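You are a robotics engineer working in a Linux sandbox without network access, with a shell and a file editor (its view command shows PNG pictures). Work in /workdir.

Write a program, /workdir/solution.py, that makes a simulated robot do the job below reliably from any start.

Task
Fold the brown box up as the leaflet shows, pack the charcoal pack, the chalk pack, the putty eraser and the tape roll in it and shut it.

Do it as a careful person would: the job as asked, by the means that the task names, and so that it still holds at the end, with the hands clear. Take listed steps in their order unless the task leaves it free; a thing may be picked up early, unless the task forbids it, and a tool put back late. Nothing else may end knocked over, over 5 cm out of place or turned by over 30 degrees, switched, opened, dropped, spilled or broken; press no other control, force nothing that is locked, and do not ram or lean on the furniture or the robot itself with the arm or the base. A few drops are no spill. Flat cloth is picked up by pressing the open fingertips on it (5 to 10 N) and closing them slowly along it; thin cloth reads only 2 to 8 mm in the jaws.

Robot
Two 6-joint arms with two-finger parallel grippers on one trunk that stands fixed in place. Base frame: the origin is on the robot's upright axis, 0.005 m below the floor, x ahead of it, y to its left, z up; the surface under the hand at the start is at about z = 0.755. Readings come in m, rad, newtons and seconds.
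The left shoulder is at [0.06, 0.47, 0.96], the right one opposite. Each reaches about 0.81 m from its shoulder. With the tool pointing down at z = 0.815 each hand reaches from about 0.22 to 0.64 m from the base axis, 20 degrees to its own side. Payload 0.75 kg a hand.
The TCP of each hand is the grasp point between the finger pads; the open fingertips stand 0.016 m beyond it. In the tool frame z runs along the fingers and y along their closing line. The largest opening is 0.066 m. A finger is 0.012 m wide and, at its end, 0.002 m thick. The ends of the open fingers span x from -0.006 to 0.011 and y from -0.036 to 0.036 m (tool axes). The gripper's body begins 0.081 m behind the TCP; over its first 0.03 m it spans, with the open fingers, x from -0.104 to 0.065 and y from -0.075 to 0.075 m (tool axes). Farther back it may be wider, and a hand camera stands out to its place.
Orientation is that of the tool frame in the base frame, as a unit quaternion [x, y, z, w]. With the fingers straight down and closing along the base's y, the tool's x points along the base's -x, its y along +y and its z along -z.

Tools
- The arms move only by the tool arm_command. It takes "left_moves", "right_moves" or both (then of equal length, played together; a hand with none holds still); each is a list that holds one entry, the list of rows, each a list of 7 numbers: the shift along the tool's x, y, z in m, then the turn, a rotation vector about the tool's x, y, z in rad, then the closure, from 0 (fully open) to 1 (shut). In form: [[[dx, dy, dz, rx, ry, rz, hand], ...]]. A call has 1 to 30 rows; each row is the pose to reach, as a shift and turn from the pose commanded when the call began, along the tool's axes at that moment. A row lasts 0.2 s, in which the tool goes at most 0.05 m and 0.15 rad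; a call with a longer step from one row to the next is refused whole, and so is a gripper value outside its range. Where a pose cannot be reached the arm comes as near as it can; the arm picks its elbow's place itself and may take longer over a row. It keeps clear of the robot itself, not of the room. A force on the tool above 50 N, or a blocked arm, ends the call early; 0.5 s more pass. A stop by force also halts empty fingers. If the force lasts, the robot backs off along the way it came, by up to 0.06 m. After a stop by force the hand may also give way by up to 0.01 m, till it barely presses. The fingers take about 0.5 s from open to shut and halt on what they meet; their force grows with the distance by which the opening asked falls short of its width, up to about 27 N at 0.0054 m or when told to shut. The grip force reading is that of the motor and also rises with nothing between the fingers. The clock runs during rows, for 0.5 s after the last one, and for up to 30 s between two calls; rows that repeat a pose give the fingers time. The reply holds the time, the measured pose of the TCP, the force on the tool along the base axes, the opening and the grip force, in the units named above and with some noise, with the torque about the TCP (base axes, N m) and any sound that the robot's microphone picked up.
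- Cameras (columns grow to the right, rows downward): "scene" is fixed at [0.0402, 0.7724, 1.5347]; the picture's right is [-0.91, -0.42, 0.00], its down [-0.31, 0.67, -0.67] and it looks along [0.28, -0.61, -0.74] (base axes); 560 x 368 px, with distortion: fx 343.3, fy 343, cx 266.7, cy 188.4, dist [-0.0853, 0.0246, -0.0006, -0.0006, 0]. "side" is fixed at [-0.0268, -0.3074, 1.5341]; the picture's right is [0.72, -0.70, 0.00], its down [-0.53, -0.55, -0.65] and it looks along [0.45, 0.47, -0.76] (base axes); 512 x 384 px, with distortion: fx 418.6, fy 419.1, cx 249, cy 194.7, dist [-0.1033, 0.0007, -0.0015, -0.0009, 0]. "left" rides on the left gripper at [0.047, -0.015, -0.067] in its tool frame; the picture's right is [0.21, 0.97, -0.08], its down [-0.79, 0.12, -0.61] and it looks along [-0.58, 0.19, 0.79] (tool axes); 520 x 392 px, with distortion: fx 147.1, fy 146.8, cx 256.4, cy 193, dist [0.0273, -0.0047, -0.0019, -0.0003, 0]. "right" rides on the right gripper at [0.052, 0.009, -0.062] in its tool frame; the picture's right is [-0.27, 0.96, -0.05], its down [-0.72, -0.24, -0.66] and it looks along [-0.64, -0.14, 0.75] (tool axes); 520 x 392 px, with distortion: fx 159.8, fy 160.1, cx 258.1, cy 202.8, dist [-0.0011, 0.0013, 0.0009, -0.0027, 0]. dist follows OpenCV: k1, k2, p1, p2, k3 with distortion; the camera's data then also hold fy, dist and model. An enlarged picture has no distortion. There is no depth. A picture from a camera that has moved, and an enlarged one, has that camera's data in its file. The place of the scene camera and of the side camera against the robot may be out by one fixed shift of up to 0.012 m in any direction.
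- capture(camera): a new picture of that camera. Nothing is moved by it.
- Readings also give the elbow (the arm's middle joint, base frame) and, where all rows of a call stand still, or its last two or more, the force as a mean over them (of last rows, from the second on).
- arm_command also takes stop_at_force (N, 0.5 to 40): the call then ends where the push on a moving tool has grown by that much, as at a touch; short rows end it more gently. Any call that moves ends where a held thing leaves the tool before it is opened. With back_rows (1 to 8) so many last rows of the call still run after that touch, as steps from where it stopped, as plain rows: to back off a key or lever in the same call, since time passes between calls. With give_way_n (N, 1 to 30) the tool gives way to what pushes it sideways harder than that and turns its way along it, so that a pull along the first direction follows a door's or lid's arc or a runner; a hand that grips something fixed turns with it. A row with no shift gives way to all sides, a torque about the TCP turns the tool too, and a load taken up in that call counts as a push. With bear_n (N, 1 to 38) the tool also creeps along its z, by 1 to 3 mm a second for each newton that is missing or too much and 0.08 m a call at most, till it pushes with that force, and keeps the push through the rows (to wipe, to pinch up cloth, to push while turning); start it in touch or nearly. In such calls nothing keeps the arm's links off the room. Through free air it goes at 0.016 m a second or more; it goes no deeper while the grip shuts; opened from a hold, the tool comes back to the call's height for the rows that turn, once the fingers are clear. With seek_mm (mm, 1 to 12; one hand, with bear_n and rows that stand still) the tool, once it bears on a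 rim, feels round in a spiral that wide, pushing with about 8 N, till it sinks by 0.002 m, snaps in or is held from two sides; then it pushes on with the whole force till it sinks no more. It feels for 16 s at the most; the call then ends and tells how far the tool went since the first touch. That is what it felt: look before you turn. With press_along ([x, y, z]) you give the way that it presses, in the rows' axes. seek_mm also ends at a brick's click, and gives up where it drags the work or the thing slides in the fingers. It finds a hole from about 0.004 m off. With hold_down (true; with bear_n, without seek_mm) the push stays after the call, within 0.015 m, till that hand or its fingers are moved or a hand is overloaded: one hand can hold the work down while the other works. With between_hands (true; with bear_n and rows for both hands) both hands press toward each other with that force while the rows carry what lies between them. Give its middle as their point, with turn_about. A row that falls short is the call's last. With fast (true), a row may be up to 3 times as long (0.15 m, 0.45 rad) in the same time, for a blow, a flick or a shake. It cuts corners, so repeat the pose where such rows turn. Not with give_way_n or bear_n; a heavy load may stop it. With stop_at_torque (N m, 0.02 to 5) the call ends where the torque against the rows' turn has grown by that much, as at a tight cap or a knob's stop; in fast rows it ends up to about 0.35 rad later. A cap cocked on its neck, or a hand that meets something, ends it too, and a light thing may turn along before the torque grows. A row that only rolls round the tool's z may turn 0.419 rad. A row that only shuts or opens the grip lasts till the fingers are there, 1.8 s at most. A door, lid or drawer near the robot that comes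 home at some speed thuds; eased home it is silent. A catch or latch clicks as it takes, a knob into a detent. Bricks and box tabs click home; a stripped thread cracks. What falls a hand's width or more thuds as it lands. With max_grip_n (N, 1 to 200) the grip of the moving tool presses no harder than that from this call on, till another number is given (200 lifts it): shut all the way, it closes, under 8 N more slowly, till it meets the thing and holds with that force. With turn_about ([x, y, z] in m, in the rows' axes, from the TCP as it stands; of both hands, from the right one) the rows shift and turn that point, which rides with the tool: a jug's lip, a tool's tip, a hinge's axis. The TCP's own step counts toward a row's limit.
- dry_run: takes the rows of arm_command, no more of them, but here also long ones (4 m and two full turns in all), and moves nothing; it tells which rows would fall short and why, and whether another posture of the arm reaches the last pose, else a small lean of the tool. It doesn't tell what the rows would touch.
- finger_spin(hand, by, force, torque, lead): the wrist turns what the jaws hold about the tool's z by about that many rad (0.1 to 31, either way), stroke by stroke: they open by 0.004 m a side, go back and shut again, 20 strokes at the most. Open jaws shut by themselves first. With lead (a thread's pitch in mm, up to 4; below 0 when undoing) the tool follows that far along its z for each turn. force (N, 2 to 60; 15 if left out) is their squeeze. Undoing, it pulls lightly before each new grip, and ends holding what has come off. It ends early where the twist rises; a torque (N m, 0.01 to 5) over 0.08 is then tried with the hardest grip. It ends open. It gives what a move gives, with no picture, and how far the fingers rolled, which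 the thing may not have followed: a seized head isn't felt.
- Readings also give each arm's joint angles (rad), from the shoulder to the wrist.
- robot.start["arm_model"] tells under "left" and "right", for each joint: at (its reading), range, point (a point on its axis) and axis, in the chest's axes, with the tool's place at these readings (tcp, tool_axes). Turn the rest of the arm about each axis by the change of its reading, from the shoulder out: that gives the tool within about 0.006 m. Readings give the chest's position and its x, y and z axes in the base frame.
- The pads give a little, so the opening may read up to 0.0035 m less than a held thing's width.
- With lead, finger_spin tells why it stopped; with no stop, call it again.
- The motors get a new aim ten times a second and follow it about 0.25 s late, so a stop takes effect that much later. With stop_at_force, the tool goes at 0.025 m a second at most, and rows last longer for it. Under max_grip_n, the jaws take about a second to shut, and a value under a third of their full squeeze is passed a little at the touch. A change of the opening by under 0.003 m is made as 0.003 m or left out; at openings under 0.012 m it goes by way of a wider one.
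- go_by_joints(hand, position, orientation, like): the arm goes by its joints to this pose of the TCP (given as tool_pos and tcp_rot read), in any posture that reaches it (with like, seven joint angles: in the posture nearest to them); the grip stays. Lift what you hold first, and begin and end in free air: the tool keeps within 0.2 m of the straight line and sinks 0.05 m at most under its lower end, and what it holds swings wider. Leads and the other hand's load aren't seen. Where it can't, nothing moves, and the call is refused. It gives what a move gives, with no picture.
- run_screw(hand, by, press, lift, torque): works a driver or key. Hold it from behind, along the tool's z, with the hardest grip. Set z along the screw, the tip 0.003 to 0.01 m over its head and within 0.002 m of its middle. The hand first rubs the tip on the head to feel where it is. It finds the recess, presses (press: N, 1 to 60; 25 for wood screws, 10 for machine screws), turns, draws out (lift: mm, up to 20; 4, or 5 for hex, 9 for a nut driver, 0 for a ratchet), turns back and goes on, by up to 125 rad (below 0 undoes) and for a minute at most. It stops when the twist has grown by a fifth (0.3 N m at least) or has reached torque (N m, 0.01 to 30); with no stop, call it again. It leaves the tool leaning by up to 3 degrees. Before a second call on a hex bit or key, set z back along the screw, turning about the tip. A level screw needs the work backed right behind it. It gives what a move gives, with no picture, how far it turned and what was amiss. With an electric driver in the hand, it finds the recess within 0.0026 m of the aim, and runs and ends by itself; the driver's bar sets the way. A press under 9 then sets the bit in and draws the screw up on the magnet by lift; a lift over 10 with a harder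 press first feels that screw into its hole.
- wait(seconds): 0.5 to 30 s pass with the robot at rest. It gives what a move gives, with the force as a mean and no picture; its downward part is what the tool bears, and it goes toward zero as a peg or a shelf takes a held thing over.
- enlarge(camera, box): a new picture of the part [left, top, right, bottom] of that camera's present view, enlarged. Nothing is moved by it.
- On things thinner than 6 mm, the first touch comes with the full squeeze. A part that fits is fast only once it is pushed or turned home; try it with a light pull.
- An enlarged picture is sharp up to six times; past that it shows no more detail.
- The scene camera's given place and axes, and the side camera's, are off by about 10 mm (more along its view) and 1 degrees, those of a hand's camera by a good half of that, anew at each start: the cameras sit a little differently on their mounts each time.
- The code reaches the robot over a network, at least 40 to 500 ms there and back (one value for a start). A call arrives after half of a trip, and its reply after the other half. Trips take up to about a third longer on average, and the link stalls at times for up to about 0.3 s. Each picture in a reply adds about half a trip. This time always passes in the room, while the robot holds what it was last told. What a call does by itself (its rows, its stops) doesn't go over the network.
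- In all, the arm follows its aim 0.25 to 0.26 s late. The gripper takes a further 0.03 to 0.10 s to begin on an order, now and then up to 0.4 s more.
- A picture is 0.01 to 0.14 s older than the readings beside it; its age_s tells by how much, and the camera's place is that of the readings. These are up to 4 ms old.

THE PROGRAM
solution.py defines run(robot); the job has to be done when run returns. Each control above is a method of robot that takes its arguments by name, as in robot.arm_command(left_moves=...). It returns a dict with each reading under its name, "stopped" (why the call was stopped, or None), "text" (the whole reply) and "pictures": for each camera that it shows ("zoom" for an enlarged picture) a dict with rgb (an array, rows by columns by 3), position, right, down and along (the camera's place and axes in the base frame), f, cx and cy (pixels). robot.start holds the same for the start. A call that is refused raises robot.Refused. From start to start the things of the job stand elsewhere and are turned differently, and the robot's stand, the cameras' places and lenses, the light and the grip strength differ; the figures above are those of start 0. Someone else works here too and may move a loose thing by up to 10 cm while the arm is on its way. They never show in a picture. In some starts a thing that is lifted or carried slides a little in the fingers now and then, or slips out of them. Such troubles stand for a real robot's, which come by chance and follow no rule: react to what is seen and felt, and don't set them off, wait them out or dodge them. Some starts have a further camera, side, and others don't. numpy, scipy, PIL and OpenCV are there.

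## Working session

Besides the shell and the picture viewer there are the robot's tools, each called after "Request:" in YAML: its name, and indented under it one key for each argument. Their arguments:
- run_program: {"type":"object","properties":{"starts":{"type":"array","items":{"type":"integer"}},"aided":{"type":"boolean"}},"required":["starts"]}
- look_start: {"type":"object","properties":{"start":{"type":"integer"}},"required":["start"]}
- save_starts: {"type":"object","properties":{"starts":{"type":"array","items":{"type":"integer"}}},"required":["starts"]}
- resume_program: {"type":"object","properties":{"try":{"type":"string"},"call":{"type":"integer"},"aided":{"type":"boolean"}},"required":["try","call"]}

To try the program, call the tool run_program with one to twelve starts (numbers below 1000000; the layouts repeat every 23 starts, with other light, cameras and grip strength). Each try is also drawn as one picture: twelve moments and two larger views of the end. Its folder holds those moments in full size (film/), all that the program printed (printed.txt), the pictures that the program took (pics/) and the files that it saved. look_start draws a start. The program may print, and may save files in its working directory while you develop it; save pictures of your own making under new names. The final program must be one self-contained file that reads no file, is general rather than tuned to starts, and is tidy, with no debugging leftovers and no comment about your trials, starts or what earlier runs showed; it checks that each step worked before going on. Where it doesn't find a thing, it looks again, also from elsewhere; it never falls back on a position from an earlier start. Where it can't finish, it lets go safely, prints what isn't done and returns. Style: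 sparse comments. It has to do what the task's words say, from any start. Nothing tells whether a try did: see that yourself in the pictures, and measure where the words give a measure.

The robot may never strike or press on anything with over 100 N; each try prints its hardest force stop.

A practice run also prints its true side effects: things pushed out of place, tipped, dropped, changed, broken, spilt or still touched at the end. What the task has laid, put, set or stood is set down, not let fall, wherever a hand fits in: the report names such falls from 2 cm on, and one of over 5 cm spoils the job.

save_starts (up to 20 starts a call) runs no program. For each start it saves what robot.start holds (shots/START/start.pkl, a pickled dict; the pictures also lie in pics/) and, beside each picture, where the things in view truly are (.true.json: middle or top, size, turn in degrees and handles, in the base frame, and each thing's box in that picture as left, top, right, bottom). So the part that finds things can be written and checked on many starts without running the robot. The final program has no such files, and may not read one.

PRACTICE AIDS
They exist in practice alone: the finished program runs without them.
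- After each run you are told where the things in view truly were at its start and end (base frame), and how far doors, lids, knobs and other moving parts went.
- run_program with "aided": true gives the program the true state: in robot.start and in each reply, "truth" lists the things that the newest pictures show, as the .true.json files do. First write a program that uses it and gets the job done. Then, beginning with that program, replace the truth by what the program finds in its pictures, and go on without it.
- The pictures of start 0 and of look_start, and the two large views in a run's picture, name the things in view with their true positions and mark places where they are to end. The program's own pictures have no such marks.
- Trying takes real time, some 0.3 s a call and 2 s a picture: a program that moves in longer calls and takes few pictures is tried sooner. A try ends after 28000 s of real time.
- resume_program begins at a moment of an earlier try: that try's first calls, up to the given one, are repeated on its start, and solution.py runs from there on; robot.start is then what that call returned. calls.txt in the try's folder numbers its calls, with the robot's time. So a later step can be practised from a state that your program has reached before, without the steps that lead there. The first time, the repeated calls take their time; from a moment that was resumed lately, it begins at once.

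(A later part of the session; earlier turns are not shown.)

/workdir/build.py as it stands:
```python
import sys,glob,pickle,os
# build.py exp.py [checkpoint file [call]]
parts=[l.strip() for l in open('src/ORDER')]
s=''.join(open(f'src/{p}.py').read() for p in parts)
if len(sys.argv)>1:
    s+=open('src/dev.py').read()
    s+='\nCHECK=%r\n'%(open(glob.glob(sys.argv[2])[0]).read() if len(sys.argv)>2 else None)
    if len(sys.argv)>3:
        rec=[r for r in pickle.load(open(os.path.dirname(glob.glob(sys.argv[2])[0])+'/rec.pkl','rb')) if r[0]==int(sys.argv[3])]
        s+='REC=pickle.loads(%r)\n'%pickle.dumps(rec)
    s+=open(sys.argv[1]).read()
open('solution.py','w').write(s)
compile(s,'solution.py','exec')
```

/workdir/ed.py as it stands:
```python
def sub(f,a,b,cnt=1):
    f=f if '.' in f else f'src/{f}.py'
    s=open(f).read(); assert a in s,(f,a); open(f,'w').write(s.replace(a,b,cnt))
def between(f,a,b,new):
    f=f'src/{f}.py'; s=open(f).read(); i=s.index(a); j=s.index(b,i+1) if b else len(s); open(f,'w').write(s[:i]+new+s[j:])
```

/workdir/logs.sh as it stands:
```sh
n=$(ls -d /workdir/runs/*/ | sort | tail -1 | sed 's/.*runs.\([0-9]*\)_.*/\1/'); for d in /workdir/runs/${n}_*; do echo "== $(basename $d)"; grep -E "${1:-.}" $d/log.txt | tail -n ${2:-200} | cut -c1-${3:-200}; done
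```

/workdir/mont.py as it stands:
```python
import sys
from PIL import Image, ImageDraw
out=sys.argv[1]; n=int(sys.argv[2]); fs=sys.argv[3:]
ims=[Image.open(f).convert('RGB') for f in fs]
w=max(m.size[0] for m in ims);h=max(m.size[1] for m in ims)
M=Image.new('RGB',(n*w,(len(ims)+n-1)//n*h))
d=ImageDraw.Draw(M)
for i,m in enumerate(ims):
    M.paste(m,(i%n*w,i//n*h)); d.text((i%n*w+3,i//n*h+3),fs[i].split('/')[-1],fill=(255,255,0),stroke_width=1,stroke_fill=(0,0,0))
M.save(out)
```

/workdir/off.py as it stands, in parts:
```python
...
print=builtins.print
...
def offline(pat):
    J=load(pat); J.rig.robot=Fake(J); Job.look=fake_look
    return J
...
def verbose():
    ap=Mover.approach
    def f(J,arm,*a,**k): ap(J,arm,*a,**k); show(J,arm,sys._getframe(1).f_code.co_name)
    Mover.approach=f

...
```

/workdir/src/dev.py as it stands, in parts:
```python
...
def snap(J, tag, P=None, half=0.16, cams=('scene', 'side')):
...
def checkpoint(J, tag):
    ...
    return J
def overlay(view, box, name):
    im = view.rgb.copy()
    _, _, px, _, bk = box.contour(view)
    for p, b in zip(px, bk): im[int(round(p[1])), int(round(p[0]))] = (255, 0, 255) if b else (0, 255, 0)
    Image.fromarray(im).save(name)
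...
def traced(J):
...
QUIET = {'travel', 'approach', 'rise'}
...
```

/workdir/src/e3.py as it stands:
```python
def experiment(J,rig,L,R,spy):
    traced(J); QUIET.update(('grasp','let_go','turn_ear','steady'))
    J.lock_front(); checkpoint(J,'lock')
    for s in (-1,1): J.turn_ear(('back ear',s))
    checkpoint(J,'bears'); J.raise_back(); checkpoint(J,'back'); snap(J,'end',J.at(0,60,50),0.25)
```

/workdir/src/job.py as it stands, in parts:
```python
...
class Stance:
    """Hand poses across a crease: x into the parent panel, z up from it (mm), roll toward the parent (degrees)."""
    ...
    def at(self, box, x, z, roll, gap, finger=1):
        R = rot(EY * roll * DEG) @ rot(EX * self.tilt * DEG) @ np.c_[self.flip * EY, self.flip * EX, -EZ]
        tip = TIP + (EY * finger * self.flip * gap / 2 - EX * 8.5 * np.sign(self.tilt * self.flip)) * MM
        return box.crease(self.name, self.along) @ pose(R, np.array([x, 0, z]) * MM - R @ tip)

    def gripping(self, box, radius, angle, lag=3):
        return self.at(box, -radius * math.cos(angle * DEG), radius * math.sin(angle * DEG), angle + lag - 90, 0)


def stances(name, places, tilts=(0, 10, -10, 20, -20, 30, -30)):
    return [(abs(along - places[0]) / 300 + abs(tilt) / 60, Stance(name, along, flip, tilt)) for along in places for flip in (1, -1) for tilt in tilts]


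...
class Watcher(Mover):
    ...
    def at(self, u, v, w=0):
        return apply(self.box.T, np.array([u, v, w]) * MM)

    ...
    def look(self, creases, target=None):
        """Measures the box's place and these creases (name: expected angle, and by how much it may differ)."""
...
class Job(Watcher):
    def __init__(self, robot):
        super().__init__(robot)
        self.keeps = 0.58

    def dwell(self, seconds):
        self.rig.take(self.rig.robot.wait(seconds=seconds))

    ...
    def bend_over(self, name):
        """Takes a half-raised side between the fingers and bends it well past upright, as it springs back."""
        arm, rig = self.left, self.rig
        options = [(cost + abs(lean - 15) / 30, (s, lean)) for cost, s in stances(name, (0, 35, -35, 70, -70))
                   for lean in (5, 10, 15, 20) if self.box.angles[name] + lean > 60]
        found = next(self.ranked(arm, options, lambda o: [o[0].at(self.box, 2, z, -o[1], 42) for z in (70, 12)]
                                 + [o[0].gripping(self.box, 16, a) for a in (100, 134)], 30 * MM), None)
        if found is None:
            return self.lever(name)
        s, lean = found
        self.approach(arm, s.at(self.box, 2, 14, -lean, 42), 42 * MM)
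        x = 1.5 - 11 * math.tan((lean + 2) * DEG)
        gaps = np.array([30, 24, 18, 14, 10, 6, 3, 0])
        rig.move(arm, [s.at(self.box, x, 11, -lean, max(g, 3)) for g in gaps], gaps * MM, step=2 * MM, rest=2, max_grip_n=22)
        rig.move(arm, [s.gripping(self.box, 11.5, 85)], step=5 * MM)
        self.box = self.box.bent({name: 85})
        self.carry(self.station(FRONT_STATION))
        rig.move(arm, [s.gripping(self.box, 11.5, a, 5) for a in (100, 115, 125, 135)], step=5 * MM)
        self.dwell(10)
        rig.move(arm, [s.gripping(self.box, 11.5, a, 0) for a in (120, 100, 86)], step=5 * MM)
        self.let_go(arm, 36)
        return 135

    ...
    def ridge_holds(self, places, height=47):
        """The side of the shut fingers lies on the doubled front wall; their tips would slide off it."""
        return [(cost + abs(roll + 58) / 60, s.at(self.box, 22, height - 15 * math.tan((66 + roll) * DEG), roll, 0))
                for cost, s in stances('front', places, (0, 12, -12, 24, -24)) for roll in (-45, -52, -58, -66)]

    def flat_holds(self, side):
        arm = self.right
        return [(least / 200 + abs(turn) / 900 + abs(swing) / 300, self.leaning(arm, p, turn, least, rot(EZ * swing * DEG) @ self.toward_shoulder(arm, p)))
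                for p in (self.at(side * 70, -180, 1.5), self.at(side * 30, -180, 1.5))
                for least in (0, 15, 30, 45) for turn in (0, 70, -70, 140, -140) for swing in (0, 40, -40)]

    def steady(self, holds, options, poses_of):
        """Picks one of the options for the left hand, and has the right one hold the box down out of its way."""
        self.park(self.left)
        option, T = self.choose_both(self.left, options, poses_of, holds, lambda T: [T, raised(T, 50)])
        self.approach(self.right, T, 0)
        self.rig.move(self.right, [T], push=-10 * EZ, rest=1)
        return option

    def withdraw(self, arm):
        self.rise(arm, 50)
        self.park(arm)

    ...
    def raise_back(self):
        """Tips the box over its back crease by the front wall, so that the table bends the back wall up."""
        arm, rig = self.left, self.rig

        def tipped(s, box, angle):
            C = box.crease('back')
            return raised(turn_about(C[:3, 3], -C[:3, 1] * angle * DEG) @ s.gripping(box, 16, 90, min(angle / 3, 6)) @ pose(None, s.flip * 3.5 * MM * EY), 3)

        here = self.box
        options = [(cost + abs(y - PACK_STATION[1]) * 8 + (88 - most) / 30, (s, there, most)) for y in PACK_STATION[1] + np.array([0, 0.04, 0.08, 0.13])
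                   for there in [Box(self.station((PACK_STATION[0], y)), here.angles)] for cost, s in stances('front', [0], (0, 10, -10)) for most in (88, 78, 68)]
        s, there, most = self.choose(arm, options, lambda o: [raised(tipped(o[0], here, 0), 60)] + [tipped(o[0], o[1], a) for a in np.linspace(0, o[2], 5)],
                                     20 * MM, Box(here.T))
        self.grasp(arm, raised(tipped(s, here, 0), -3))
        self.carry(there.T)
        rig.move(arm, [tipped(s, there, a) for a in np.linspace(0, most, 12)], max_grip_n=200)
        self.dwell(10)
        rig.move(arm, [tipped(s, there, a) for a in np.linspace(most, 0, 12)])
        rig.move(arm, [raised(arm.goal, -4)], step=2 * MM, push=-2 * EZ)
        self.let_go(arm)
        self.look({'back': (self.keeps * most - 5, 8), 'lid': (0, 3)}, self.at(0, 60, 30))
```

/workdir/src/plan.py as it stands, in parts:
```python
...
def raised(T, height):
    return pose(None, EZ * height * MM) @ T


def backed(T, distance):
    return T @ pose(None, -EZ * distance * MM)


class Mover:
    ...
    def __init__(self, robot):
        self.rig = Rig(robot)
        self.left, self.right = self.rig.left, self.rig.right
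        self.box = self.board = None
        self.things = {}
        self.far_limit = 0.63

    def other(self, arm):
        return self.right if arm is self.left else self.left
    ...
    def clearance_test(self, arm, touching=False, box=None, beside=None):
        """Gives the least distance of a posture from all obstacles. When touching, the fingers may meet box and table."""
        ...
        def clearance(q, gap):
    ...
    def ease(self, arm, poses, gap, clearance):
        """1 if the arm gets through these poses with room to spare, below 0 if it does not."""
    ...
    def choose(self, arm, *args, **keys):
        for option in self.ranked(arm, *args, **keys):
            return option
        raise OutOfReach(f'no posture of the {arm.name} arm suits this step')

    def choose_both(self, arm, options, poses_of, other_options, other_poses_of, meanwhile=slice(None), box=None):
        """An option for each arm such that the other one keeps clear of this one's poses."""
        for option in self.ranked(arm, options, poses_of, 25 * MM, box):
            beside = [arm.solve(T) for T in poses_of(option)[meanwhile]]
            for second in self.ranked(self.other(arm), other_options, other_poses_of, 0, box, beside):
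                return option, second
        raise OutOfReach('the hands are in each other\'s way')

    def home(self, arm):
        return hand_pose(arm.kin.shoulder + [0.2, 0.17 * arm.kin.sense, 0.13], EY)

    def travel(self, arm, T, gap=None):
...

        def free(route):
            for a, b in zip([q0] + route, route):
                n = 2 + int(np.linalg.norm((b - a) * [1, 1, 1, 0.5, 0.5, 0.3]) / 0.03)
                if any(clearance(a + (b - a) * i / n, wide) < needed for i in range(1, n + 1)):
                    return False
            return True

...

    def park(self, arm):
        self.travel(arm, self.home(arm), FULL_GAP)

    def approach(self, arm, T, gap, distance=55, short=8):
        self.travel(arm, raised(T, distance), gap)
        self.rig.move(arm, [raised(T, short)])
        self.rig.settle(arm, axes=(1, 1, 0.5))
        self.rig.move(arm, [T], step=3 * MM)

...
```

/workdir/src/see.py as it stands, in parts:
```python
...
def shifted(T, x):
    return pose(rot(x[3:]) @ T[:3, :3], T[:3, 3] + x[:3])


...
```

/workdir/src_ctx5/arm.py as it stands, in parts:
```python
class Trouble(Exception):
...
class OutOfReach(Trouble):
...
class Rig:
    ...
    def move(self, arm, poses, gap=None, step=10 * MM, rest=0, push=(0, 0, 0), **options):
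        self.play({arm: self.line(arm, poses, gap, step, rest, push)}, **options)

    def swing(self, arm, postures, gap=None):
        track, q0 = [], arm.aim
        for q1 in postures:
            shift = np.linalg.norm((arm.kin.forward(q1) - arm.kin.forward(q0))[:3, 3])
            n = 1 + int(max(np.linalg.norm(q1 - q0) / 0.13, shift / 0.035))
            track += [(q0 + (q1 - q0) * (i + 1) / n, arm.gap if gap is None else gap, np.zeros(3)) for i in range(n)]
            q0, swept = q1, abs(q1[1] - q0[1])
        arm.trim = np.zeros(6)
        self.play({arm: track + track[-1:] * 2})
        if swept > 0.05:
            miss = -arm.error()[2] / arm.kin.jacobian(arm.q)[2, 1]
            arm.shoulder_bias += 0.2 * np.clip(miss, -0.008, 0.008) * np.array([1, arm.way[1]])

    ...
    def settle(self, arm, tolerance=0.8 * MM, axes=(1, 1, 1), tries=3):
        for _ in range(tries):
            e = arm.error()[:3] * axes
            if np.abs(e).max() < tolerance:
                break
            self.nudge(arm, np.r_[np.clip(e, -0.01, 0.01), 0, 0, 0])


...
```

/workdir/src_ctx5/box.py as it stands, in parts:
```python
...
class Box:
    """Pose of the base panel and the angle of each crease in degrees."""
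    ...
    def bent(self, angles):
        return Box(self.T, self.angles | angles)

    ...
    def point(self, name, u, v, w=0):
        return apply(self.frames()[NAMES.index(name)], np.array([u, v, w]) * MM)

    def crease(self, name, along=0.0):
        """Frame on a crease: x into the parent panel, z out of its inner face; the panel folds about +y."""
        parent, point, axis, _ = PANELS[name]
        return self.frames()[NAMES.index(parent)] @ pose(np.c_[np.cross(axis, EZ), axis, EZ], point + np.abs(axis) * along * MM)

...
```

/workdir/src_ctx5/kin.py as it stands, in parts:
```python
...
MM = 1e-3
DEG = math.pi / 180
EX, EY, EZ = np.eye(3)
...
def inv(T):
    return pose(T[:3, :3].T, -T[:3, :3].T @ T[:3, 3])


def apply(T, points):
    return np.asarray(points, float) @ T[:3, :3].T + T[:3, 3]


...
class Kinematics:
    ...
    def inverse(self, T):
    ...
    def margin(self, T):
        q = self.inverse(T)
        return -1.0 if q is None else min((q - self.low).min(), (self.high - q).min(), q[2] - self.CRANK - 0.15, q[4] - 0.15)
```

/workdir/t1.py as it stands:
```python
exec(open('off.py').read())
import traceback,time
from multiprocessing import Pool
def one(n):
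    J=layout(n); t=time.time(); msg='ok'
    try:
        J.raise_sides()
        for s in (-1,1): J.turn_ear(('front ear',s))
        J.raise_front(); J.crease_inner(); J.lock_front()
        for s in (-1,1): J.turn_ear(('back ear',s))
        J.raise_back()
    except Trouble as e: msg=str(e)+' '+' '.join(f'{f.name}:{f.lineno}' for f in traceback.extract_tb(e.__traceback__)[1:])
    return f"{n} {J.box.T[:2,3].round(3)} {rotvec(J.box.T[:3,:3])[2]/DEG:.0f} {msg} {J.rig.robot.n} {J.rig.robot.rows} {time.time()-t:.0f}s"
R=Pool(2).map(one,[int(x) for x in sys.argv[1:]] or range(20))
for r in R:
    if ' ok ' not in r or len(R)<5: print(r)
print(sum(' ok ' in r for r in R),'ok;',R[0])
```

```bash
cd /workdir && python3 - <<'E'
from ed import *
between('plan','        def free(route):','    def park(self','''        def free(a, b):
            n = 2 + int(np.linalg.norm((b - a) * [1, 1, 1, 0.5, 0.5, 0.3]) / 0.03)
            return all(clearance(a + (b - a) * i / n, wide) >= needed for i in range(n, 0, -1))

        def detours(X):
            poses = [raised(X, max(0, self.table + level - X[2, 3]) / MM) for level in (0.08, 0.13, 0.2, 0.3)] + [backed(X, 60), self.home(arm)]
            poses += [shifted(raised(X, 60), self.chance.normal(0, 1, 6) * np.repeat([0.05, 0.25], 3) * (1 + i / 60)) for i in range(90)]
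            return (arm.kin.inverse(X) for X in poses if arm.kin.margin(X) > 0.03)

        if free(q0, q1):
            return self.rig.swing(arm, [q1], gap)
        outward, inward = [q0], [q1]
        for a, b in zip(detours(arm.goal), detours(T)):
            pairs = []
            if free(q0, a):
                pairs, outward = [(a, q) for q in inward[:12]], outward + [a]
            if free(q1, b):
                pairs, inward = pairs + [(q, b) for q in outward[:12]], inward + [b]
            for pair in pairs:
                if free(*pair):
                    return self.rig.swing(arm, [*pair, q1], gap)
        raise OutOfReach(f'the {arm.name} arm finds no free way')

''')
sub('plan',"        self.far_limit = 0.63\n","        self.far_limit = 0.63\n        self.chance = np.random.default_rng(0)\n")
sub('arm','''        for q1 in postures:
            shift''','''        for q1 in postures:
            if q1 is q0 and track:
                continue
            shift''')
sub('job','''for p in (self.at(side * 70, -180, 1.5), self.at(side * 30, -180, 1.5))''','''for p in [self.at(side * u, -182, 1.5) for u in (70, 35, 0)]''')
E
python3 t1.py
```

```text
20 ok; 0 [0.395 0.115] 0 ok 225 2198 4s
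```

```bash
cd /workdir && python3 - <<'E'
from ed import *
sub('dev',"def overlay(view","Mover.chance = np.random.default_rng(0)\ndef overlay(view")
E
python3 build.py src/e3.py runs/047_start0/ck_inner.txt
```

```text
(no output)
```

Request:
resume_program:
  try: "047_start0"
  call: 380
  aided: true

```text
start 0: the program ran to its end; ended at 1227 s after 117 calls; force stops 0; side effects: none; picture: runs/050_start0/film.png
truly, at the start (base frame, m): brown box middle [0.468, 0.219, 0.756], turned 13.0 degrees; charcoal pack middle [0.326, -0.111, 0.771], turned 107.0 degrees; brown box inside top [0.468, 0.221, 0.758], turned 13.0 degrees; chalk pack middle [0.409, -0.101, 0.771], turned 160.0 degrees; putty eraser middle [0.484, -0.08, 0.771], turned 111.0 degrees; tape roll middle [0.576, -0.013, 0.771], turned -128.0 degrees; narrow green board middle [0.447, -0.073, 0.758], turned 108.0 degrees; red drape middle [0.419, -0.323, 0.773], its own corners [[0.386, -0.309, 0.755], [0.342, -0.379, 0.772], [0.495, -0.379, 0.755], [0.438, -0.234, 0.755]], 28% lying open; brown box left side middle [0.357, 0.193, 0.756], turned to 0.0 degrees (shut 90.0, open 0.0); brown box left front ear middle [0.386, 0.074, 0.756], turned to -0.0 degrees (shut 90.0, open 0.0); brown box left back ear middle [0.33, 0.308, 0.756], turned to 0.0 degrees (shut 90.0, open 0.0); brown box inner wall middle [0.508, 0.053, 0.756], turned to 0.0 degrees (shut 90.0, open 0.0); brown box front wall middle [0.496, 0.103, 0.756], turned to -0.0 degrees (shut 90.0, open 0.0); brown box wall top middle [0.502, 0.078, 0.756], turned to -0.0 degrees (shut 90.0, open 0.0); brown box back wall middle [0.44, 0.335, 0.756], turned to -0.0 degrees (shut 90.0, open 0.0);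 brown box left lid wing middle [0.311, 0.425, 0.756], turned to 0.0 degrees (shut 90.0, open 0.0)
truly, at the end (base frame, m): brown box middle [0.389, 0.123, 0.756], turned 0.0 degrees; charcoal pack middle [0.326, -0.111, 0.771], turned 107.0 degrees; brown box inside top [0.389, 0.125, 0.758], turned 0.0 degrees; chalk pack middle [0.409, -0.101, 0.771], turned 160.0 degrees; putty eraser middle [0.484, -0.08, 0.771], turned 111.0 degrees; tape roll middle [0.576, -0.013, 0.771], turned -128.0 degrees; brown box left back ear middle [0.323, 0.217, 0.779], turned to 86.9 degrees (shut 90.0, open 0.0); brown box lid middle [0.388, 0.335, 0.83], turned to -1.0 degrees (shut 90.0, open 0.0); brown box back wall middle [0.389, 0.239, 0.769], turned to 33.2 degrees (shut 90.0, open 0.0); brown box right back ear middle [0.455, 0.218, 0.779], turned to 87.5 degrees (shut 90.0, open 0.0); brown box left lid wing middle [0.284, 0.337, 0.831], turned to 0.3 degrees (shut 90.0, open 0.0); brown box left side middle [0.297, 0.123, 0.779], turned to 89.8 degrees (shut 90.0, open 0.0); brown box right lid wing middle [0.493, 0.338, 0.831], turned to 0.2 degrees (shut 90.0, open 0.0); brown box right side middle [0.481, 0.123, 0.779], turned to 89.5 degrees (shut 90.0, open 0.0); brown box wall top middle [0.389, 0.03, 0.801], turned to 86.5 degrees (shut 90.0, open 0.0); brown box lid flap middle [0.388, 0.428, 0.888], turned to 0.2 degrees (shut 90.0, open 0.0)
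truly, parts that move: brown box left side turns from 90 (shut) to 0 (open) degrees: 0 at the start, 0 to 89.8 on the way, 89.8 at the end; brown box left front ear turns from 90 (shut) to 0 (open) degrees: -0 at the start, -0 to 90.8 on the way, 89.6 at the end; brown box left back ear turns from 90 (shut) to 0 (open) degrees: 0 at the start, -1 to 146.9 on the way, 86.9 at the end; brown box inner wall turns from 90 (shut) to 0 (open) degrees: 0 at the start, 0 to 123.8 on the way, 92.6 at the end; brown box front wall turns from 90 (shut) to 0 (open) degrees: -0 at the start, -0 to 90.6 on the way, 89.4 at the end; brown box wall top turns from 90 (shut) to 0 (open) degrees: -0 at the start, -0 to 92 on the way, 86.5 at the end; brown box back wall turns from 90 (shut) to 0 (open) degrees: -0 at the start, -2 to 84.9 on the way, 33.2 at the end; brown box left lid wing turns from 90 (shut) to 0 (open) degrees: 0 at the start, 0 to 0.4 on the way, 0.3 at the end
```

```bash
cd /workdir && ./logs.sh . 24 150; cat last.sh; ./last.sh 2 >/dev/null
```

```text
== 050_start0
#393 lock_front:31 l e[-3,-2,0] g4 [51.2,-90.7,15.8] F[-9,10,7] o13.4 box [394,236,756] 1 t0 top=50 inner=121 s-=87 s+=87
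#394 lock_front:31 l e[-2,-1,0] g8 [50.8,-91.3,15.0] F[0,2,7] o11.1 box [393,237,756] 1 t0 top=53
#395 lock_front:31 l e[-2,0,1] g14 [50.4,-92.3,14.5] F[3,-3,5] o8.5 box [393,237,756] 1 t0 top=58
#396 lock_front:34 l e[-2,0,1] g7 [50.3,-92.3,14.5] F[3,-2,6] o9.1 box [393,237,756] 1 t0 
#403 lock_front:37 r e[2,1,1] g21 [-63.8,-76.9,51.8] F[-5,-19,17] o0.0 box [394,237,756] 0 t0 top=62 inner=117
#404 lock_front:37 r e[2,1,1] g21 [-64.1,-77.3,51.5] F[3,4,17] o0.0 box [394,237,756] 0 t0 top=64 inner=116
#405 lock_front:37 r e[3,2,1] g21 [-64.6,-78.3,50.9] F[14,21,21] o0.0 box [394,237,758] 0 t1 top=72 inner=108
  #406 ! heard: click, click
#406 lock_front:37 r e[4,3,2] g21 [-65.0,-79.2,49.9] F[15,23,26] o0.0 box [393,237,758] 0 t1 top=81 inner=99
#407 lock_front:41 l e[-3,1,1] g0 [51.3,-93.7,14.7] F[-2,2,-9] o24.5 box [393,235,759] 0 t2 top=92 inner=89 back=-2 s-=89 s+=89
#408 lock_front:42 r e[-4,7,3] g21 [-57.2,-83.7,48.7] F[-6,-12,7] o0.0 box [396,233,756] 1 t0 back=-0
#412 lock_front:44 l e[-2,1,-1] g0 [50.3,-87.1,22.1] F[-1,2,-9] o60.3 box [396,233,756] 1 t0 
#419 LOOK [405,233] 1 d[1,-1] a0.90 front=89(-0) top=92(-4) inner=88(+5)
CHECKPOINT lock call 419
#448 LOOK [403,230] 1 d[0,-1] a0.93 be-=88(+1)
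#476 LOOK [402,229] 1 d[0,-2] a0.95 be+=88(+1)
CHECKPOINT bears call 476
#481 carry:10 l e[2,0,1] g20 [-7.2,-200.5,15.4] F[-15,20,2] o8.5 box [390,121,757] 0 t0 be-=88 be+=88
#483 raise_back:15 l e[2,-1,0] g21 [-2.1,106.1,193.3] F[0,0,8] o9.2 box [390,217,855] -1 t87 back=84 be-=89
#486 raise_back:17 l e[3,-2,1] g20 [-2.5,-91.4,17.5] F[-15,20,2] o8.5 box [389,123,759] 0 t1 top=88 inner=92 be-=87
#487 raise_back:18 l e[2,-2,1] g20 [-2.2,-91.0,13.5] F[1,-1,7] o8.5 box [389,123,756] 0 t0 
#495 LOOK [397,123] 0 d[1,-1] a0.83 top=86(+5) inner=93(-5) back=33(+1) lid=-1(-1)
CHECKPOINT back call 495
CHECKPOINT end call 497
d=$(ls -d /workdir/runs/*/ | sort | tail -1); tail -n ${2:-200} $d/log.txt | cut -c1-300; ls $d/s[0-9]*.png >/dev/null 2>&1 && python3 /workdir/mont.py /workdir/v/a.png ${1:-3} $d/s[0-9]*.png; true
```

View /workdir/v/a.png

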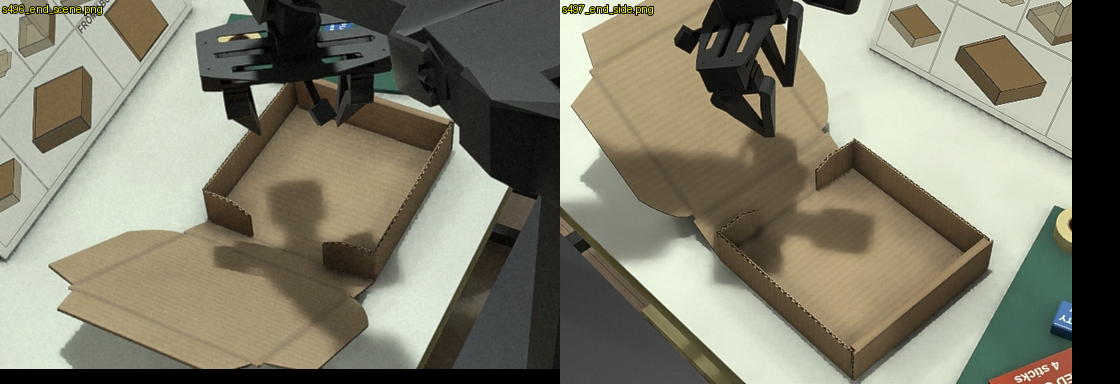

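```bash
cd /workdir
cat > t7.py <<'E'
exec(open('off.py').read())
J=offline('runs/050_start0/ck_back.txt'); L=J.left; J.park(J.right)
for dx,yaw in ((0,0),(0.05,0),(0.03,-15),(0.05,15)):
  box=Box(shifted(J.box.T,np.array([dx,0,0,0,0,yaw*DEG])),J.box.angles); flat=box.bent({'back':0})
  c=J.clearance_test(L,True,Box(box.T))
  print('dx',dx,'yaw',yaw)
  for side in (-1,1):
    for tilt in (-60,-45,-30,-15,0,15,30,45,60,75):
      out=[]
      for along in (-30,55):
        for flip in (1,-1):
          s=Stance(('wing',side),along,flip,tilt*side)
          ok=[m for m in (0,15,30) if J.ease(L,[backed(s.gripping(box,24,0,m),25),s.gripping(box,24,0,m)]+[s.gripping(box,24,a) for a in (45,70,100)],20*MM,c)>0]
          ok2=[a for a in (110,120,130,135) if J.ease(L,[s.gripping(box,24,70),s.gripping(flat,24,90),s.gripping(flat,24,a,0),s.gripping(flat,24,160,a-160)],8*MM,c)>0]
          if ok: out.append(f"a{along} f{flip} m{ok[0]} end{ok2[-1:] }")
      if out: print('  ',side,tilt,'zy%.1f'%(inv(box.T)@s.gripping(flat,24,90))[1,2],' | '.join(out))
E
python3 t7.py
```

```text
dx 0 yaw 0
   -1 60 zy-0.9 a55 f-1 m30 end[]
   -1 75 zy-1.0 a-30 f-1 m15 end[] | a55 f-1 m0 end[]
   1 60 zy-0.9 a-30 f1 m15 end[] | a55 f1 m0 end[] | a55 f-1 m30 end[]
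   1 75 zy-1.0 a-30 f1 m0 end[] | a-30 f-1 m30 end[] | a55 f1 m0 end[] | a55 f-1 m15 end[]
dx 0.05 yaw 0
   -1 15 zy-0.3 a55 f1 m30 end[135]
   -1 60 zy-0.9 a-30 f-1 m15 end[] | a55 f-1 m15 end[]
   -1 75 zy-1.0 a-30 f-1 m0 end[] | a55 f-1 m0 end[]
   1 75 zy-1.0 a-30 f1 m15 end[] | a55 f1 m0 end[]
dx 0.03 yaw -15
   -1 -15 zy0.2 a55 f1 m30 end[135]
   -1 0 zy-0.0 a55 f1 m30 end[135]
   -1 45 zy-0.7 a-30 f-1 m15 end[110] | a55 f-1 m15 end[135]
   -1 60 zy-0.9 a-30 f-1 m0 end[] | a55 f-1 m0 end[]
   -1 75 zy-1.0 a-30 f-1 m0 end[] | a55 f-1 m0 end[]
dx 0.05 yaw 15
   -1 30 zy-0.5 a55 f1 m30 end[]
   -1 45 zy-0.7 a55 f1 m30 end[]
   -1 75 zy-1.0 a55 f-1 m30 end[]
   1 45 zy-0.7 a-30 f1 m30 end[110] | a55 f1 m0 end[135] | a55 f-1 m30 end[]
   1 60 zy-0.9 a-30 f1 m0 end[] | a-30 f-1 m30 end[] | a55 f1 m0 end[] | a55 f-1 m0 end[]
   1 75 zy-1.0 a-30 f1 m0 end[] | a-30 f-1 m0 end[] | a55 f1 m0 end[] | a55 f-1 m0 end[]
```

```bash
cd /workdir && cat >> src/job.py <<'E'

    def pinch(self, T, gap=30, short=32):
        """Slides the left hand's fingers over a panel's edge and shuts them."""
        arm, rig = self.left, self.rig
        self.travel(arm, backed(T, short), gap * MM)
        rig.settle(arm, 1.5 * MM)
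        rig.move(arm, [T], step=4 * MM)
        rig.settle(arm, 1.5 * MM)
        rig.move(arm, [T], 0, rest=5, max_grip_n=22)
        if not 1 * MM < arm.opening < 8 * MM:
            raise Trouble('a panel of the box is not in the fingers')

    def unpinch(self):
        self.rig.move(self.left, [self.left.goal], 26 * MM, rest=2)
        self.rig.move(self.left, [backed(self.left.goal, 35)])

    def start_wing(self, name):
        """Takes a flat wing by its end while the lid stands in the air, and turns it up."""
        def path(option):
            s, lead = option
            poses = [s.gripping(self.box, 22, self.box.angles[name], lead)] + [s.gripping(self.box, 22, a, 6) for a in (45, 70, 90, 105)]
            return [backed(poses[0], 36)] + poses

        options = [(abs(tilt - 75) / 100 + lead / 50, (Stance(name, 60, flip, tilt * name[1]), lead))
                   for flip in (1, -1) for tilt in (85, 75, 65, 55) for lead in (0, 12, 24)]
        poses = path(self.steady(self.ridge_holds((-30, -60)), options, path))
        self.pinch(poses[1], 30, 36)
        self.rig.move(self.left, poses[2:], step=5 * MM)
        self.dwell(5)
        self.rig.move(self.left, [poses[3]], step=5 * MM)
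        self.unpinch()
        self.withdraw(self.right)
        self.look({name: (self.keeps * 100, 12), 'back': (self.box.angles['back'], 4)})

    def fold_flat(self, name, most, places, seconds=10):
        """Lays the lid on the table and bends a wing or the flap far over, as it springs back."""
        arm, rig, flat = self.left, self.rig, self.box.bent({'back': 0, 'lid': 0})

        def path(option):
            s, lead, last = option
            first = s.gripping(self.box, 24, self.box.angles[name], lead)
            return ([backed(first, 32), first, s.gripping(self.box, 24, 80)] + [s.gripping(flat, 24, a, 6) for a in (95, 112, last - 6)]
                    + [s.gripping(flat, 24, a, last - a) for a in np.linspace(last - 6, most, 4)[1:]])

        options = [(cost + abs(lead - 10) / 60 + (136 - last) / 20, (s, lead, last))
                   for cost, s in stances(name, places, (0, 10, -10, 20, -20)) for lead in (0, 10, 20, 30) for last in (136, 130)]
        option = self.choose(arm, options, path, 10 * MM, flat.bent({name: 0}))
        poses = path(option)
        self.pinch(poses[1])
        rig.move(arm, poses[2:6], step=5 * MM, push=-2 * EZ)
        rig.move(arm, poses[6:], step=3 * MM, push=-12 * EZ, rest=1, max_grip_n=12)
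        self.dwell(seconds)
        rest = self.keeps * most
        rig.move(arm, [poses[5], poses[4], option[0].gripping(flat.bent({'back': 8}), 24, rest + 4, 0)], step=5 * MM)
        self.unpinch()
        self.look({name: (rest, 12), 'back': (15, 8)})
E
cat > src/e3.py <<'E'
def experiment(J,rig,L,R,spy):
    traced(J); QUIET.update(('grasp','let_go','turn_ear','steady'))
    for s in (-1,1): J.start_wing(('wing',s))
    checkpoint(J,'wings1'); QUIET.update(('pinch','unpinch'))
    for s,t in ((-1,10),(1,30)): J.fold_flat(('wing',s),162,(20,50,-10),t)
    checkpoint(J,'wings2'); J.fold_flat('flap',166,(0,30,-30),30); checkpoint(J,'flap'); snap(J,'end',J.at(0,100,50),0.28)
E
python3 - <<'E'
from ed import *
sub('t1.py',"J.raise_back()","J.raise_back()\n        for s in (-1,1): J.start_wing(('wing',s))\n        for s in (-1,1): J.fold_flat(('wing',s),162,(20,50,-10))\n        J.fold_flat('flap',166,(0,30,-30))")
sub('job',"self.look({'back': (self.keeps * most - 5, 8)","self.look({'back': (self.keeps * most - 17, 8)")
E
python3 t1.py; python3 build.py src/e3.py runs/050_start0/ck_back.txt
```

```text
20 ok; 0 [0.395 0.115] 0 ok 295 2984 5s
```

Request:
resume_program:
  try: "050_start0"
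  call: 495
  aided: true

```text
start 0: the program ran to its end; ended at 1574 s after 104 calls; force stops 0; side effects: none; picture: runs/051_start0/film.png
truly, at the start (base frame, m): brown box middle [0.468, 0.219, 0.756], turned 13.0 degrees; charcoal pack middle [0.326, -0.111, 0.771], turned 107.0 degrees; brown box inside top [0.468, 0.221, 0.758], turned 13.0 degrees; chalk pack middle [0.409, -0.101, 0.771], turned 160.0 degrees; putty eraser middle [0.484, -0.08, 0.771], turned 111.0 degrees; tape roll middle [0.576, -0.013, 0.771], turned -128.0 degrees; narrow green board middle [0.447, -0.073, 0.758], turned 108.0 degrees; red drape middle [0.419, -0.323, 0.773], its own corners [[0.386, -0.309, 0.755], [0.342, -0.379, 0.772], [0.495, -0.379, 0.755], [0.438, -0.234, 0.755]], 28% lying open; brown box left side middle [0.357, 0.193, 0.756], turned to 0.0 degrees (shut 90.0, open 0.0); brown box left front ear middle [0.386, 0.074, 0.756], turned to -0.0 degrees (shut 90.0, open 0.0); brown box left back ear middle [0.33, 0.308, 0.756], turned to 0.0 degrees (shut 90.0, open 0.0); brown box inner wall middle [0.508, 0.053, 0.756], turned to 0.0 degrees (shut 90.0, open 0.0); brown box front wall middle [0.496, 0.103, 0.756], turned to -0.0 degrees (shut 90.0, open 0.0); brown box wall top middle [0.502, 0.078, 0.756], turned to -0.0 degrees (shut 90.0, open 0.0); brown box back wall middle [0.44, 0.335, 0.756], turned to -0.0 degrees (shut 90.0, open 0.0); brown box left lid wing middle [0.311, 0.425, 0.756], turned to 0.0 degrees (shut 90.0, open 0.0)
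truly, at the end (base frame, m): brown box middle [0.392, 0.117, 0.756], turned 1.0 degrees; charcoal pack middle [0.326, -0.111, 0.771], turned 107.0 degrees; brown box inside top [0.392, 0.118, 0.758], turned 1.0 degrees; chalk pack middle [0.409, -0.101, 0.771], turned 160.0 degrees; putty eraser middle [0.484, -0.08, 0.771], turned 111.0 degrees; tape roll middle [0.576, -0.013, 0.771], turned -128.0 degrees; brown box lid flap middle [0.388, 0.408, 0.872], turned to 97.9 degrees (shut 90.0, open 0.0); brown box lid middle [0.389, 0.335, 0.817], turned to -2.1 degrees (shut 90.0, open 0.0); brown box left lid wing middle [0.304, 0.329, 0.834], turned to 97.0 degrees (shut 90.0, open 0.0); brown box right lid wing middle [0.474, 0.332, 0.834], turned to 97.8 degrees (shut 90.0, open 0.0); brown box back wall middle [0.391, 0.233, 0.767], turned to 28.0 degrees (shut 90.0, open 0.0); brown box left back ear middle [0.325, 0.21, 0.779], turned to 86.8 degrees (shut 90.0, open 0.0); brown box right back ear middle [0.457, 0.212, 0.779], turned to 87.4 degrees (shut 90.0, open 0.0); brown box left side middle [0.301, 0.115, 0.779], turned to 89.7 degrees (shut 90.0, open 0.0); brown box right side middle [0.484, 0.118, 0.779], turned to 89.5 degrees (shut 90.0, open 0.0); brown box wall top middle [0.394, 0.023, 0.801], turned to 86.5 degrees (shut 90.0, open 0.0)
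truly, parts that move: brown box left side turns from 90 (shut) to 0 (open) degrees: 0 at the start, 0 to 89.8 on the way, 89.7 at the end; brown box left front ear turns from 90 (shut) to 0 (open) degrees: -0 at the start, -0 to 90.8 on the way, 89.6 at the end; brown box left back ear turns from 90 (shut) to 0 (open) degrees: 0 at the start, -1 to 146.9 on the way, 86.8 at the end; brown box inner wall turns from 90 (shut) to 0 (open) degrees: 0 at the start, 0 to 123.8 on the way, 92.5 at the end; brown box front wall turns from 90 (shut) to 0 (open) degrees: -0 at the start, -0 to 90.6 on the way, 89.4 at the end; brown box wall top turns from 90 (shut) to 0 (open) degrees: -0 at the start, -0 to 92 on the way, 86.5 at the end; brown box back wall turns from 90 (shut) to 0 (open) degrees: -0 at the start, -2 to 84.9 on the way, 28 at the end; brown box left lid wing turns from 90 (shut) to 0 (open) degrees: 0 at the start, 0 to 162.1 on the way, 97 at the end
```

```bash
cd /workdir && ./logs.sh . 50 150; ./last.sh 2 >/dev/null
```

```text
== 051_start0
#503 pinch:4 l e[0,2,-3] g0 [-127.2,285.7,124.5] F[-1,-2,-11] o29.5 box [389,122,756] 0 t0 front=89 top=86 inner=93 s-=90 fe-=90 s+=90 fe+=90
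#504 pinch:4 l e[0,-1,2] g0 [-126.6,288.3,118.8] F[-5,-5,5] o29.5 box [389,122,756] 0 t0 
#505 pinch:4 l e[1,1,-1] g0 [-128.2,286.0,122.0] F[10,6,-10] o29.5 box [389,122,756] 0 t0 
#506 pinch:5 l e[0,0,-1] g0 [-117.2,257.4,103.4] F[3,3,7] o29.5 box [389,122,756] 0 t0 
#507 pinch:7 l e[0,1,1] g27 [-117.9,256.7,102.1] F[-1,4,2] o2.0 box [389,122,756] 0 t0 
#508 start_wing:11 l e[1,1,-3] g27 [-79.9,241.3,129.6] F[-12,-2,-1] o2.1 box [388,122,758] 0 t1 w-=108
#510 start_wing:13 l e[0,1,-2] g27 [-97.2,242.0,129.1] F[13,0,-6] o2.0 box [388,123,758] 1 t1 w-=75
#511 unpinch:1 l e[1,0,-3] g0 [-97.6,242.4,129.4] F[12,1,-4] o25.9 box [388,122,757] 1 t1 w-=63
#512 unpinch:2 l e[0,0,-2] g0 [-99.1,266.4,154.0] F[0,-3,-11] o25.9 box [388,122,757] 1 t0 
#520 LOOK [395,121] 1 d[0,-2] a0.85 back=32(-0) w-=63(+0)
#531 pinch:4 l e[-1,1,-2] g0 [127.7,289.8,117.0] F[-20,-5,3] o30.2 box [387,121,756] 1 t0 
#532 pinch:4 l e[0,0,1] g0 [127.1,291.2,114.4] F[5,1,4] o30.2 box [387,121,756] 1 t0 
#533 pinch:5 l e[-3,0,-3] g0 [120.5,260.8,100.4] F[21,5,-6] o30.2 box [387,121,756] 1 t0 
#534 pinch:6 l e[1,-1,1] g0 [116.8,261.8,96.7] F[20,3,-7] o30.2 box [387,121,756] 1 t0 
#535 pinch:7 l e[1,-1,1] g27 [116.8,261.8,96.7] F[8,0,0] o2.0 box [387,121,756] 1 t0 
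#536 start_wing:11 l e[1,-1,1] g28 [78.2,247.2,121.4] F[16,3,-5] o2.0 box [387,121,756] 0 t0 w+=109
#538 start_wing:13 l e[2,-1,1] g28 [95.4,247.2,121.4] F[-16,0,3] o2.0 box [387,121,756] 0 t0 w+=75
#539 unpinch:1 l e[2,0,1] g0 [95.2,246.7,121.1] F[-11,1,3] o25.9 box [387,121,756] 0 t0 w+=63
#540 unpinch:2 l e[2,0,0] g0 [97.8,270.7,147.5] F[-1,-1,-8] o25.9 box [387,121,756] 0 t0 
#548 LOOK [394,119] 0 d[1,-1] a0.89 back=30(+0) w+=63(+0)
CHECKPOINT wings1 call 548
#553 fold_flat:15 l e[-2,2,1] g20 [-69.6,247.9,17.1] F[-13,2,6] o2.1 box [384,130,801] 0 t28 back=29 lid=-2 be-=87 w-=134 be+=88
#554 fold_flat:16 l e[-4,2,2] g12 [-60.5,248.3,5.1] F[-23,4,26] o7.3 box [384,131,803] 0 t29 lid=0 w-=162
#556 fold_flat:19 l e[-1,1,2] g11 [-83.2,244.5,43.2] F[11,-5,0] o2.4 box [384,125,789] 0 t20 lid=-2 w-=98
#564 LOOK [392,119] -1 d[1,-1] a0.87 back=28(-1) w-=97(-5)
#569 fold_flat:15 l e[-2,1,0] g27 [72.9,256.9,19.1] F[1,0,13] o2.0 box [394,127,801] 1 t27 lid=-0 w+=135
#570 fold_flat:16 l e[0,1,2] g13 [63.4,256.9,6.8] F[6,1,18] o7.1 box [394,126,801] 1 t27 w+=163
#572 fold_flat:19 l e[1,1,2] g11 [83.4,252.2,46.0] F[-13,6,2] o2.2 box [390,122,789] 1 t20 w+=98
#580 LOOK [399,116] 1 d[1,-1] a0.71 back=27(+0) w+=98(-26)
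CHECKPOINT wings2 call 580
#586 fold_flat:15 l e[-2,-1,1] g27 [1.9,309.2,17.6] F[-9,7,7] o2.0 box [392,128,801] 1 t28 flap=135
#587 fold_flat:16 l e[-2,-1,0] g13 [2.5,301.4,5.4] F[-14,9,24] o7.3 box [392,128,802] 1 t28 flap=162
#589 fold_flat:19 l e[-1,-2,1] g10 [1.4,316.1,53.8] F[13,-6,-7] o2.4 box [392,123,788] 1 t19 flap=100
#597 LOOK [400,117] 1 d[2,-2] a0.82 back=28(-0) flap=98(-1)
CHECKPOINT flap call 597
CHECKPOINT end call 599
```

```bash
cd /workdir && python3 - <<'E'
from ed import *
sub('job',"option[0].gripping(flat.bent({'back': 8}), 24, rest + 4, 0)","option[0].gripping(self.box.bent({'back': self.box.angles['back'] - 1}), 24, rest + 2, 0)")
sub('job',"self.look({name: (rest, 12), 'back': (15, 8)})","self.look({'back': (self.box.angles['back'], 4), name: (rest, 8)})")
sub('job',"self.look({name: (self.keeps * 100, 12), 'back': (self.box.angles['back'], 4)})","self.look({'back': (self.box.angles['back'], 4), name: (self.keeps * 107, 12)})")
sub('job',"def fold_flat(self, name, most, places, seconds=10):","def fold_flat(self, name, most, places):")
sub('job',"self.dwell(seconds)\n        rest","self.dwell(10)\n        rest")
sub('job',"self.keeps = 0.58","self.keeps = 0.59")
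E
cat >> src/job.py <<'E'

    def shut(self):
        arm, rig, first = self.left, self.rig, self.box.angles['back'] + self.box.angles['lid']

        def pushing(s, angle, off=0):
            box = self.box.bent({'back': min(angle, 90), 'lid': max(angle - 90, 0)})
            x, _, z = apply(inv(box.crease('back')), box.point('lid', 0, 300, -1.5 - off)) / MM
            return s.at(box, x, z, np.interp(angle, (25, 90, 180), (-62, -38, -15)), 0)

        stops = [(cost + abs(roll + 35) / 60, s.at(self.box, -5, 22, roll, 0)) for cost, s in stances('front', (0, -25)) for roll in (-35, -45, -55)]
        self.park(arm)
        s, stop = self.choose_both(arm, stances('back', [0]), lambda s: [backed(pushing(s, first, 22), 35)] + [pushing(s, a) for a in (45, 90, 135, 180)],
                                   stops, lambda T: [T, raised(T, 50)], box=Box(self.box.T))
        self.approach(self.right, stop, 0)
        self.travel(arm, backed(pushing(s, first, 22), 35), 0)
        rig.move(arm, [pushing(s, first, 22)] + [pushing(s, a) for a in np.linspace(first, 90, 7)])
        for a in (110, 130, 140, 150, 160, 166, 170, 174, 178, 180):
            rig.move(arm, [pushing(s, a)], step=5 * MM, rest=1)
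        for f in (4, 8, 14):
            rig.move(arm, [pushing(s, 180)], push=-f * EZ, rest=1)
        self.dwell(10)
        for a in (178, 172, 160, 150, 140):
            rig.move(arm, [pushing(s, a)], step=5 * MM, rest=1)
        self.withdraw(arm)
        self.withdraw(self.right)
E
cat > src/e3.py <<'E'
def experiment(J,rig,L,R,spy):
    traced(J)
    J.shut(); J.dwell(20); snap(J,'end',J.at(0,30,50),0.2)
E
cat > t7.py <<'E'
exec(open('off.py').read())
J=offline('runs/051_start0/ck_flap.txt'); verbose(); J.shut()
E
python3 t7.py && python3 build.py src/e3.py runs/051_start0/ck_flap.txt
```

```text
shut right tip [ -33. -103.   23.] z [-0.17  0.7  -0.7 ] x [-0.98 -0.12  0.12] q [ 0.76  0.8   1.48  1.12  0.78 -0.14] clear 17
```

Request:
resume_program:
  try: "051_start0"
  call: 597
  aided: true

```text
start 0: the program ran to its end; ended at 1690 s after 36 calls; force stops 0; side effects: none; picture: runs/052_start0/film.png
truly, at the start (base frame, m): brown box middle [0.468, 0.219, 0.756], turned 13.0 degrees; charcoal pack middle [0.326, -0.111, 0.771], turned 107.0 degrees; brown box inside top [0.468, 0.221, 0.758], turned 13.0 degrees; chalk pack middle [0.409, -0.101, 0.771], turned 160.0 degrees; putty eraser middle [0.484, -0.08, 0.771], turned 111.0 degrees; tape roll middle [0.576, -0.013, 0.771], turned -128.0 degrees; narrow green board middle [0.447, -0.073, 0.758], turned 108.0 degrees; red drape middle [0.419, -0.323, 0.773], its own corners [[0.386, -0.309, 0.755], [0.342, -0.379, 0.772], [0.495, -0.379, 0.755], [0.438, -0.234, 0.755]], 28% lying open; brown box left side middle [0.357, 0.193, 0.756], turned to 0.0 degrees (shut 90.0, open 0.0); brown box left front ear middle [0.386, 0.074, 0.756], turned to -0.0 degrees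 (shut 90.0, open 0.0); brown box left back ear middle [0.33, 0.308, 0.756], turned to 0.0 degrees (shut 90.0, open 0.0); brown box inner wall middle [0.508, 0.053, 0.756], turned to 0.0 degrees (shut 90.0, open 0.0); brown box front wall middle [0.496, 0.103, 0.756], turned to -0.0 degrees (shut 90.0, open 0.0); brown box wall top middle [0.502, 0.078, 0.756], turned to -0.0 degrees (shut 90.0, open 0.0); brown box back wall middle [0.44, 0.335, 0.756], turned to -0.0 degrees (shut 90.0, open 0.0); brown box left lid wing middle [0.311, 0.425, 0.756], turned to 0.0 degrees (shut 90.0, open 0.0)
truly, at the end (base frame, m): brown box middle [0.404, 0.112, 0.756], turned -5.0 degrees; charcoal pack middle [0.326, -0.111, 0.771], turned 107.0 degrees; brown box inside top [0.404, 0.114, 0.758], turned -5.0 degrees; chalk pack middle [0.409, -0.101, 0.771], turned 160.0 degrees; putty eraser middle [0.484, -0.08, 0.771], turned 111.0 degrees; tape roll middle [0.576, -0.013, 0.771], turned -128.0 degrees; brown box lid flap middle [0.408, 0.16, 0.957], turned to 97.5 degrees (shut 90.0, open 0.0); brown box left lid wing middle [0.327, 0.196, 0.876], turned to 96.9 degrees (shut 90.0, open 0.0); brown box lid middle [0.413, 0.206, 0.878], turned to 56.8 degrees (shut 90.0, open 0.0); brown box left back ear middle [0.347, 0.212, 0.779], turned to 87.6 degrees (shut 90.0, open 0.0); brown box right lid wing middle [0.495, 0.18, 0.876], turned to 97.8 degrees (shut 90.0, open 0.0); red drape middle [0.419, -0.323, 0.773], its own corners [[0.386, -0.309, 0.755], [0.342, -0.379, 0.772], [0.495, -0.379, 0.755], [0.438, -0.234, 0.755]], 28% lying open; brown box back wall middle [0.414, 0.222, 0.774], turned to 52.3 degrees (shut 90.0, open 0.0); brown box left side middle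 [0.313, 0.121, 0.779], turned to 89.7 degrees (shut 90.0, open 0.0); brown box right back ear middle [0.479, 0.199, 0.779], turned to 88.0 degrees (shut 90.0, open 0.0); brown box left front ear middle [0.332, 0.025, 0.779], turned to 89.6 degrees (shut 90.0, open 0.0)
truly, parts that move: brown box left side turns from 90 (shut) to 0 (open) degrees: 0 at the start, 0 to 89.8 on the way, 89.7 at the end; brown box left front ear turns from 90 (shut) to 0 (open) degrees: -0 at the start, -0 to 89.8 on the way, 89.6 at the end; brown box left back ear turns from 90 (shut) to 0 (open) degrees: 0 at the start, 0 to 87.6 on the way, 87.6 at the end; brown box inner wall turns from 90 (shut) to 0 (open) degrees: 0 at the start, 0 to 92.6 on the way, 92.6 at the end; brown box front wall turns from 90 (shut) to 0 (open) degrees: -0 at the start, -0 to 90.4 on the way, 89.4 at the end; brown box wall top turns from 90 (shut) to 0 (open) degrees: -0 at the start, -0 to 86.6 on the way, 86.5 at the end; brown box back wall turns from 90 (shut) to 0 (open) degrees: -0 at the start, -0 to 52.3 on the way, 52.3 at the end; brown box left lid wing turns from 90 (shut) to 0 (open) degrees: 0 at the start, 0 to 162.1 on the way, 96.9 at the end
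```

```bash
cd /workdir && ./logs.sh . 50 150; ./last.sh 2 >/dev/null
```

```text
== 052_start0
#607 shut:14 l e[2,-2,1] g15 [-9.5,102.5,206.2] F[-15,7,0] o0.0 box [393,115,757] 1 t0 front=89 top=86 inner=93 lid=6 flap=98 s-=90 fe-=90 w-=97 w+=98
#608 shut:16 l e[1,-1,0] g14 [-8.6,47.2,198.0] F[-15,9,-1] o0.0 box [395,117,773] -1 t10 lid=9
#609 shut:16 l e[2,0,-1] g15 [-8.7,-1.9,172.2] F[-18,12,0] o0.0 box [398,116,783] -2 t16 lid=32
#610 shut:16 l e[0,1,-1] g15 [-6.9,-23.0,153.2] F[-19,14,-1] o0.0 box [400,115,786] -3 t18 lid=46
#611 shut:16 l e[0,-1,-1] g15 [-7.4,-38.0,130.3] F[-18,15,1] o0.0 box [400,116,787] -3 t18 lid=60
#612 shut:16 l e[0,-1,-2] g15 [-7.6,-50.0,106.3] F[-20,17,0] o0.0 box [404,111,756] -5 t0 lid=67
#613 shut:16 l e[1,0,-3] g15 [-7.9,-55.4,91.5] F[-12,11,4] o0.0 box [404,111,756] -5 t0 lid=73
#614 shut:16 l e[0,0,-1] g16 [-7.6,-57.8,79.0] F[-18,16,2] o0.0 box [404,111,756] -5 t0 lid=78
#615 shut:16 l e[1,0,-1] g15 [-8.0,-59.7,68.5] F[-19,17,3] o0.0 box [404,112,756] -5 t0 lid=82
#616 shut:16 l e[0,1,0] g15 [-7.6,-62.1,56.5] F[-20,19,2] o0.0 box [404,112,756] -5 t0 lid=86
#617 shut:16 l e[1,1,-2] g15 [-8.3,-62.1,52.4] F[-16,15,4] o0.0 box [404,112,756] -5 t0 lid=88
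#618 shut:18 l e[1,0,2] g16 [-7.7,-60.5,48.0] F[-7,6,3] o0.0 box [404,112,756] -5 t0 lid=90
#619 shut:18 l e[2,-3,7] g15 [-9.2,-58.0,43.4] F[2,-2,4] o0.0 box [404,112,756] -5 t0 lid=91
#620 shut:18 l e[2,-4,8] g15 [-8.7,-57.2,42.3] F[1,0,9] o0.0 box [404,112,756] -5 t0 s+=89
#622 shut:21 l e[5,-1,0] g15 [-12.4,-59.7,55.7] F[2,-3,-6] o0.0 box [404,112,756] -5 t0 lid=88
#623 shut:21 l e[3,-1,-2] g15 [-10.5,-57.8,74.7] F[23,-19,-4] o0.0 box [404,112,756] -5 t0 lid=84
#624 shut:21 l e[3,-1,-1] g15 [-9.9,-49.3,105.4] F[19,-15,-4] o0.0 box [404,112,756] -5 t0 lid=74
#625 shut:21 l e[1,-2,-1] g15 [-8.4,-36.8,130.6] F[20,-16,-3] o0.0 box [404,112,756] -5 t0 lid=66
#626 shut:21 l e[3,-2,-2] g15 [-10.5,-20.6,153.9] F[20,-15,-2] o0.0 box [404,112,756] -5 t0 lid=61
CHECKPOINT end call 633
```

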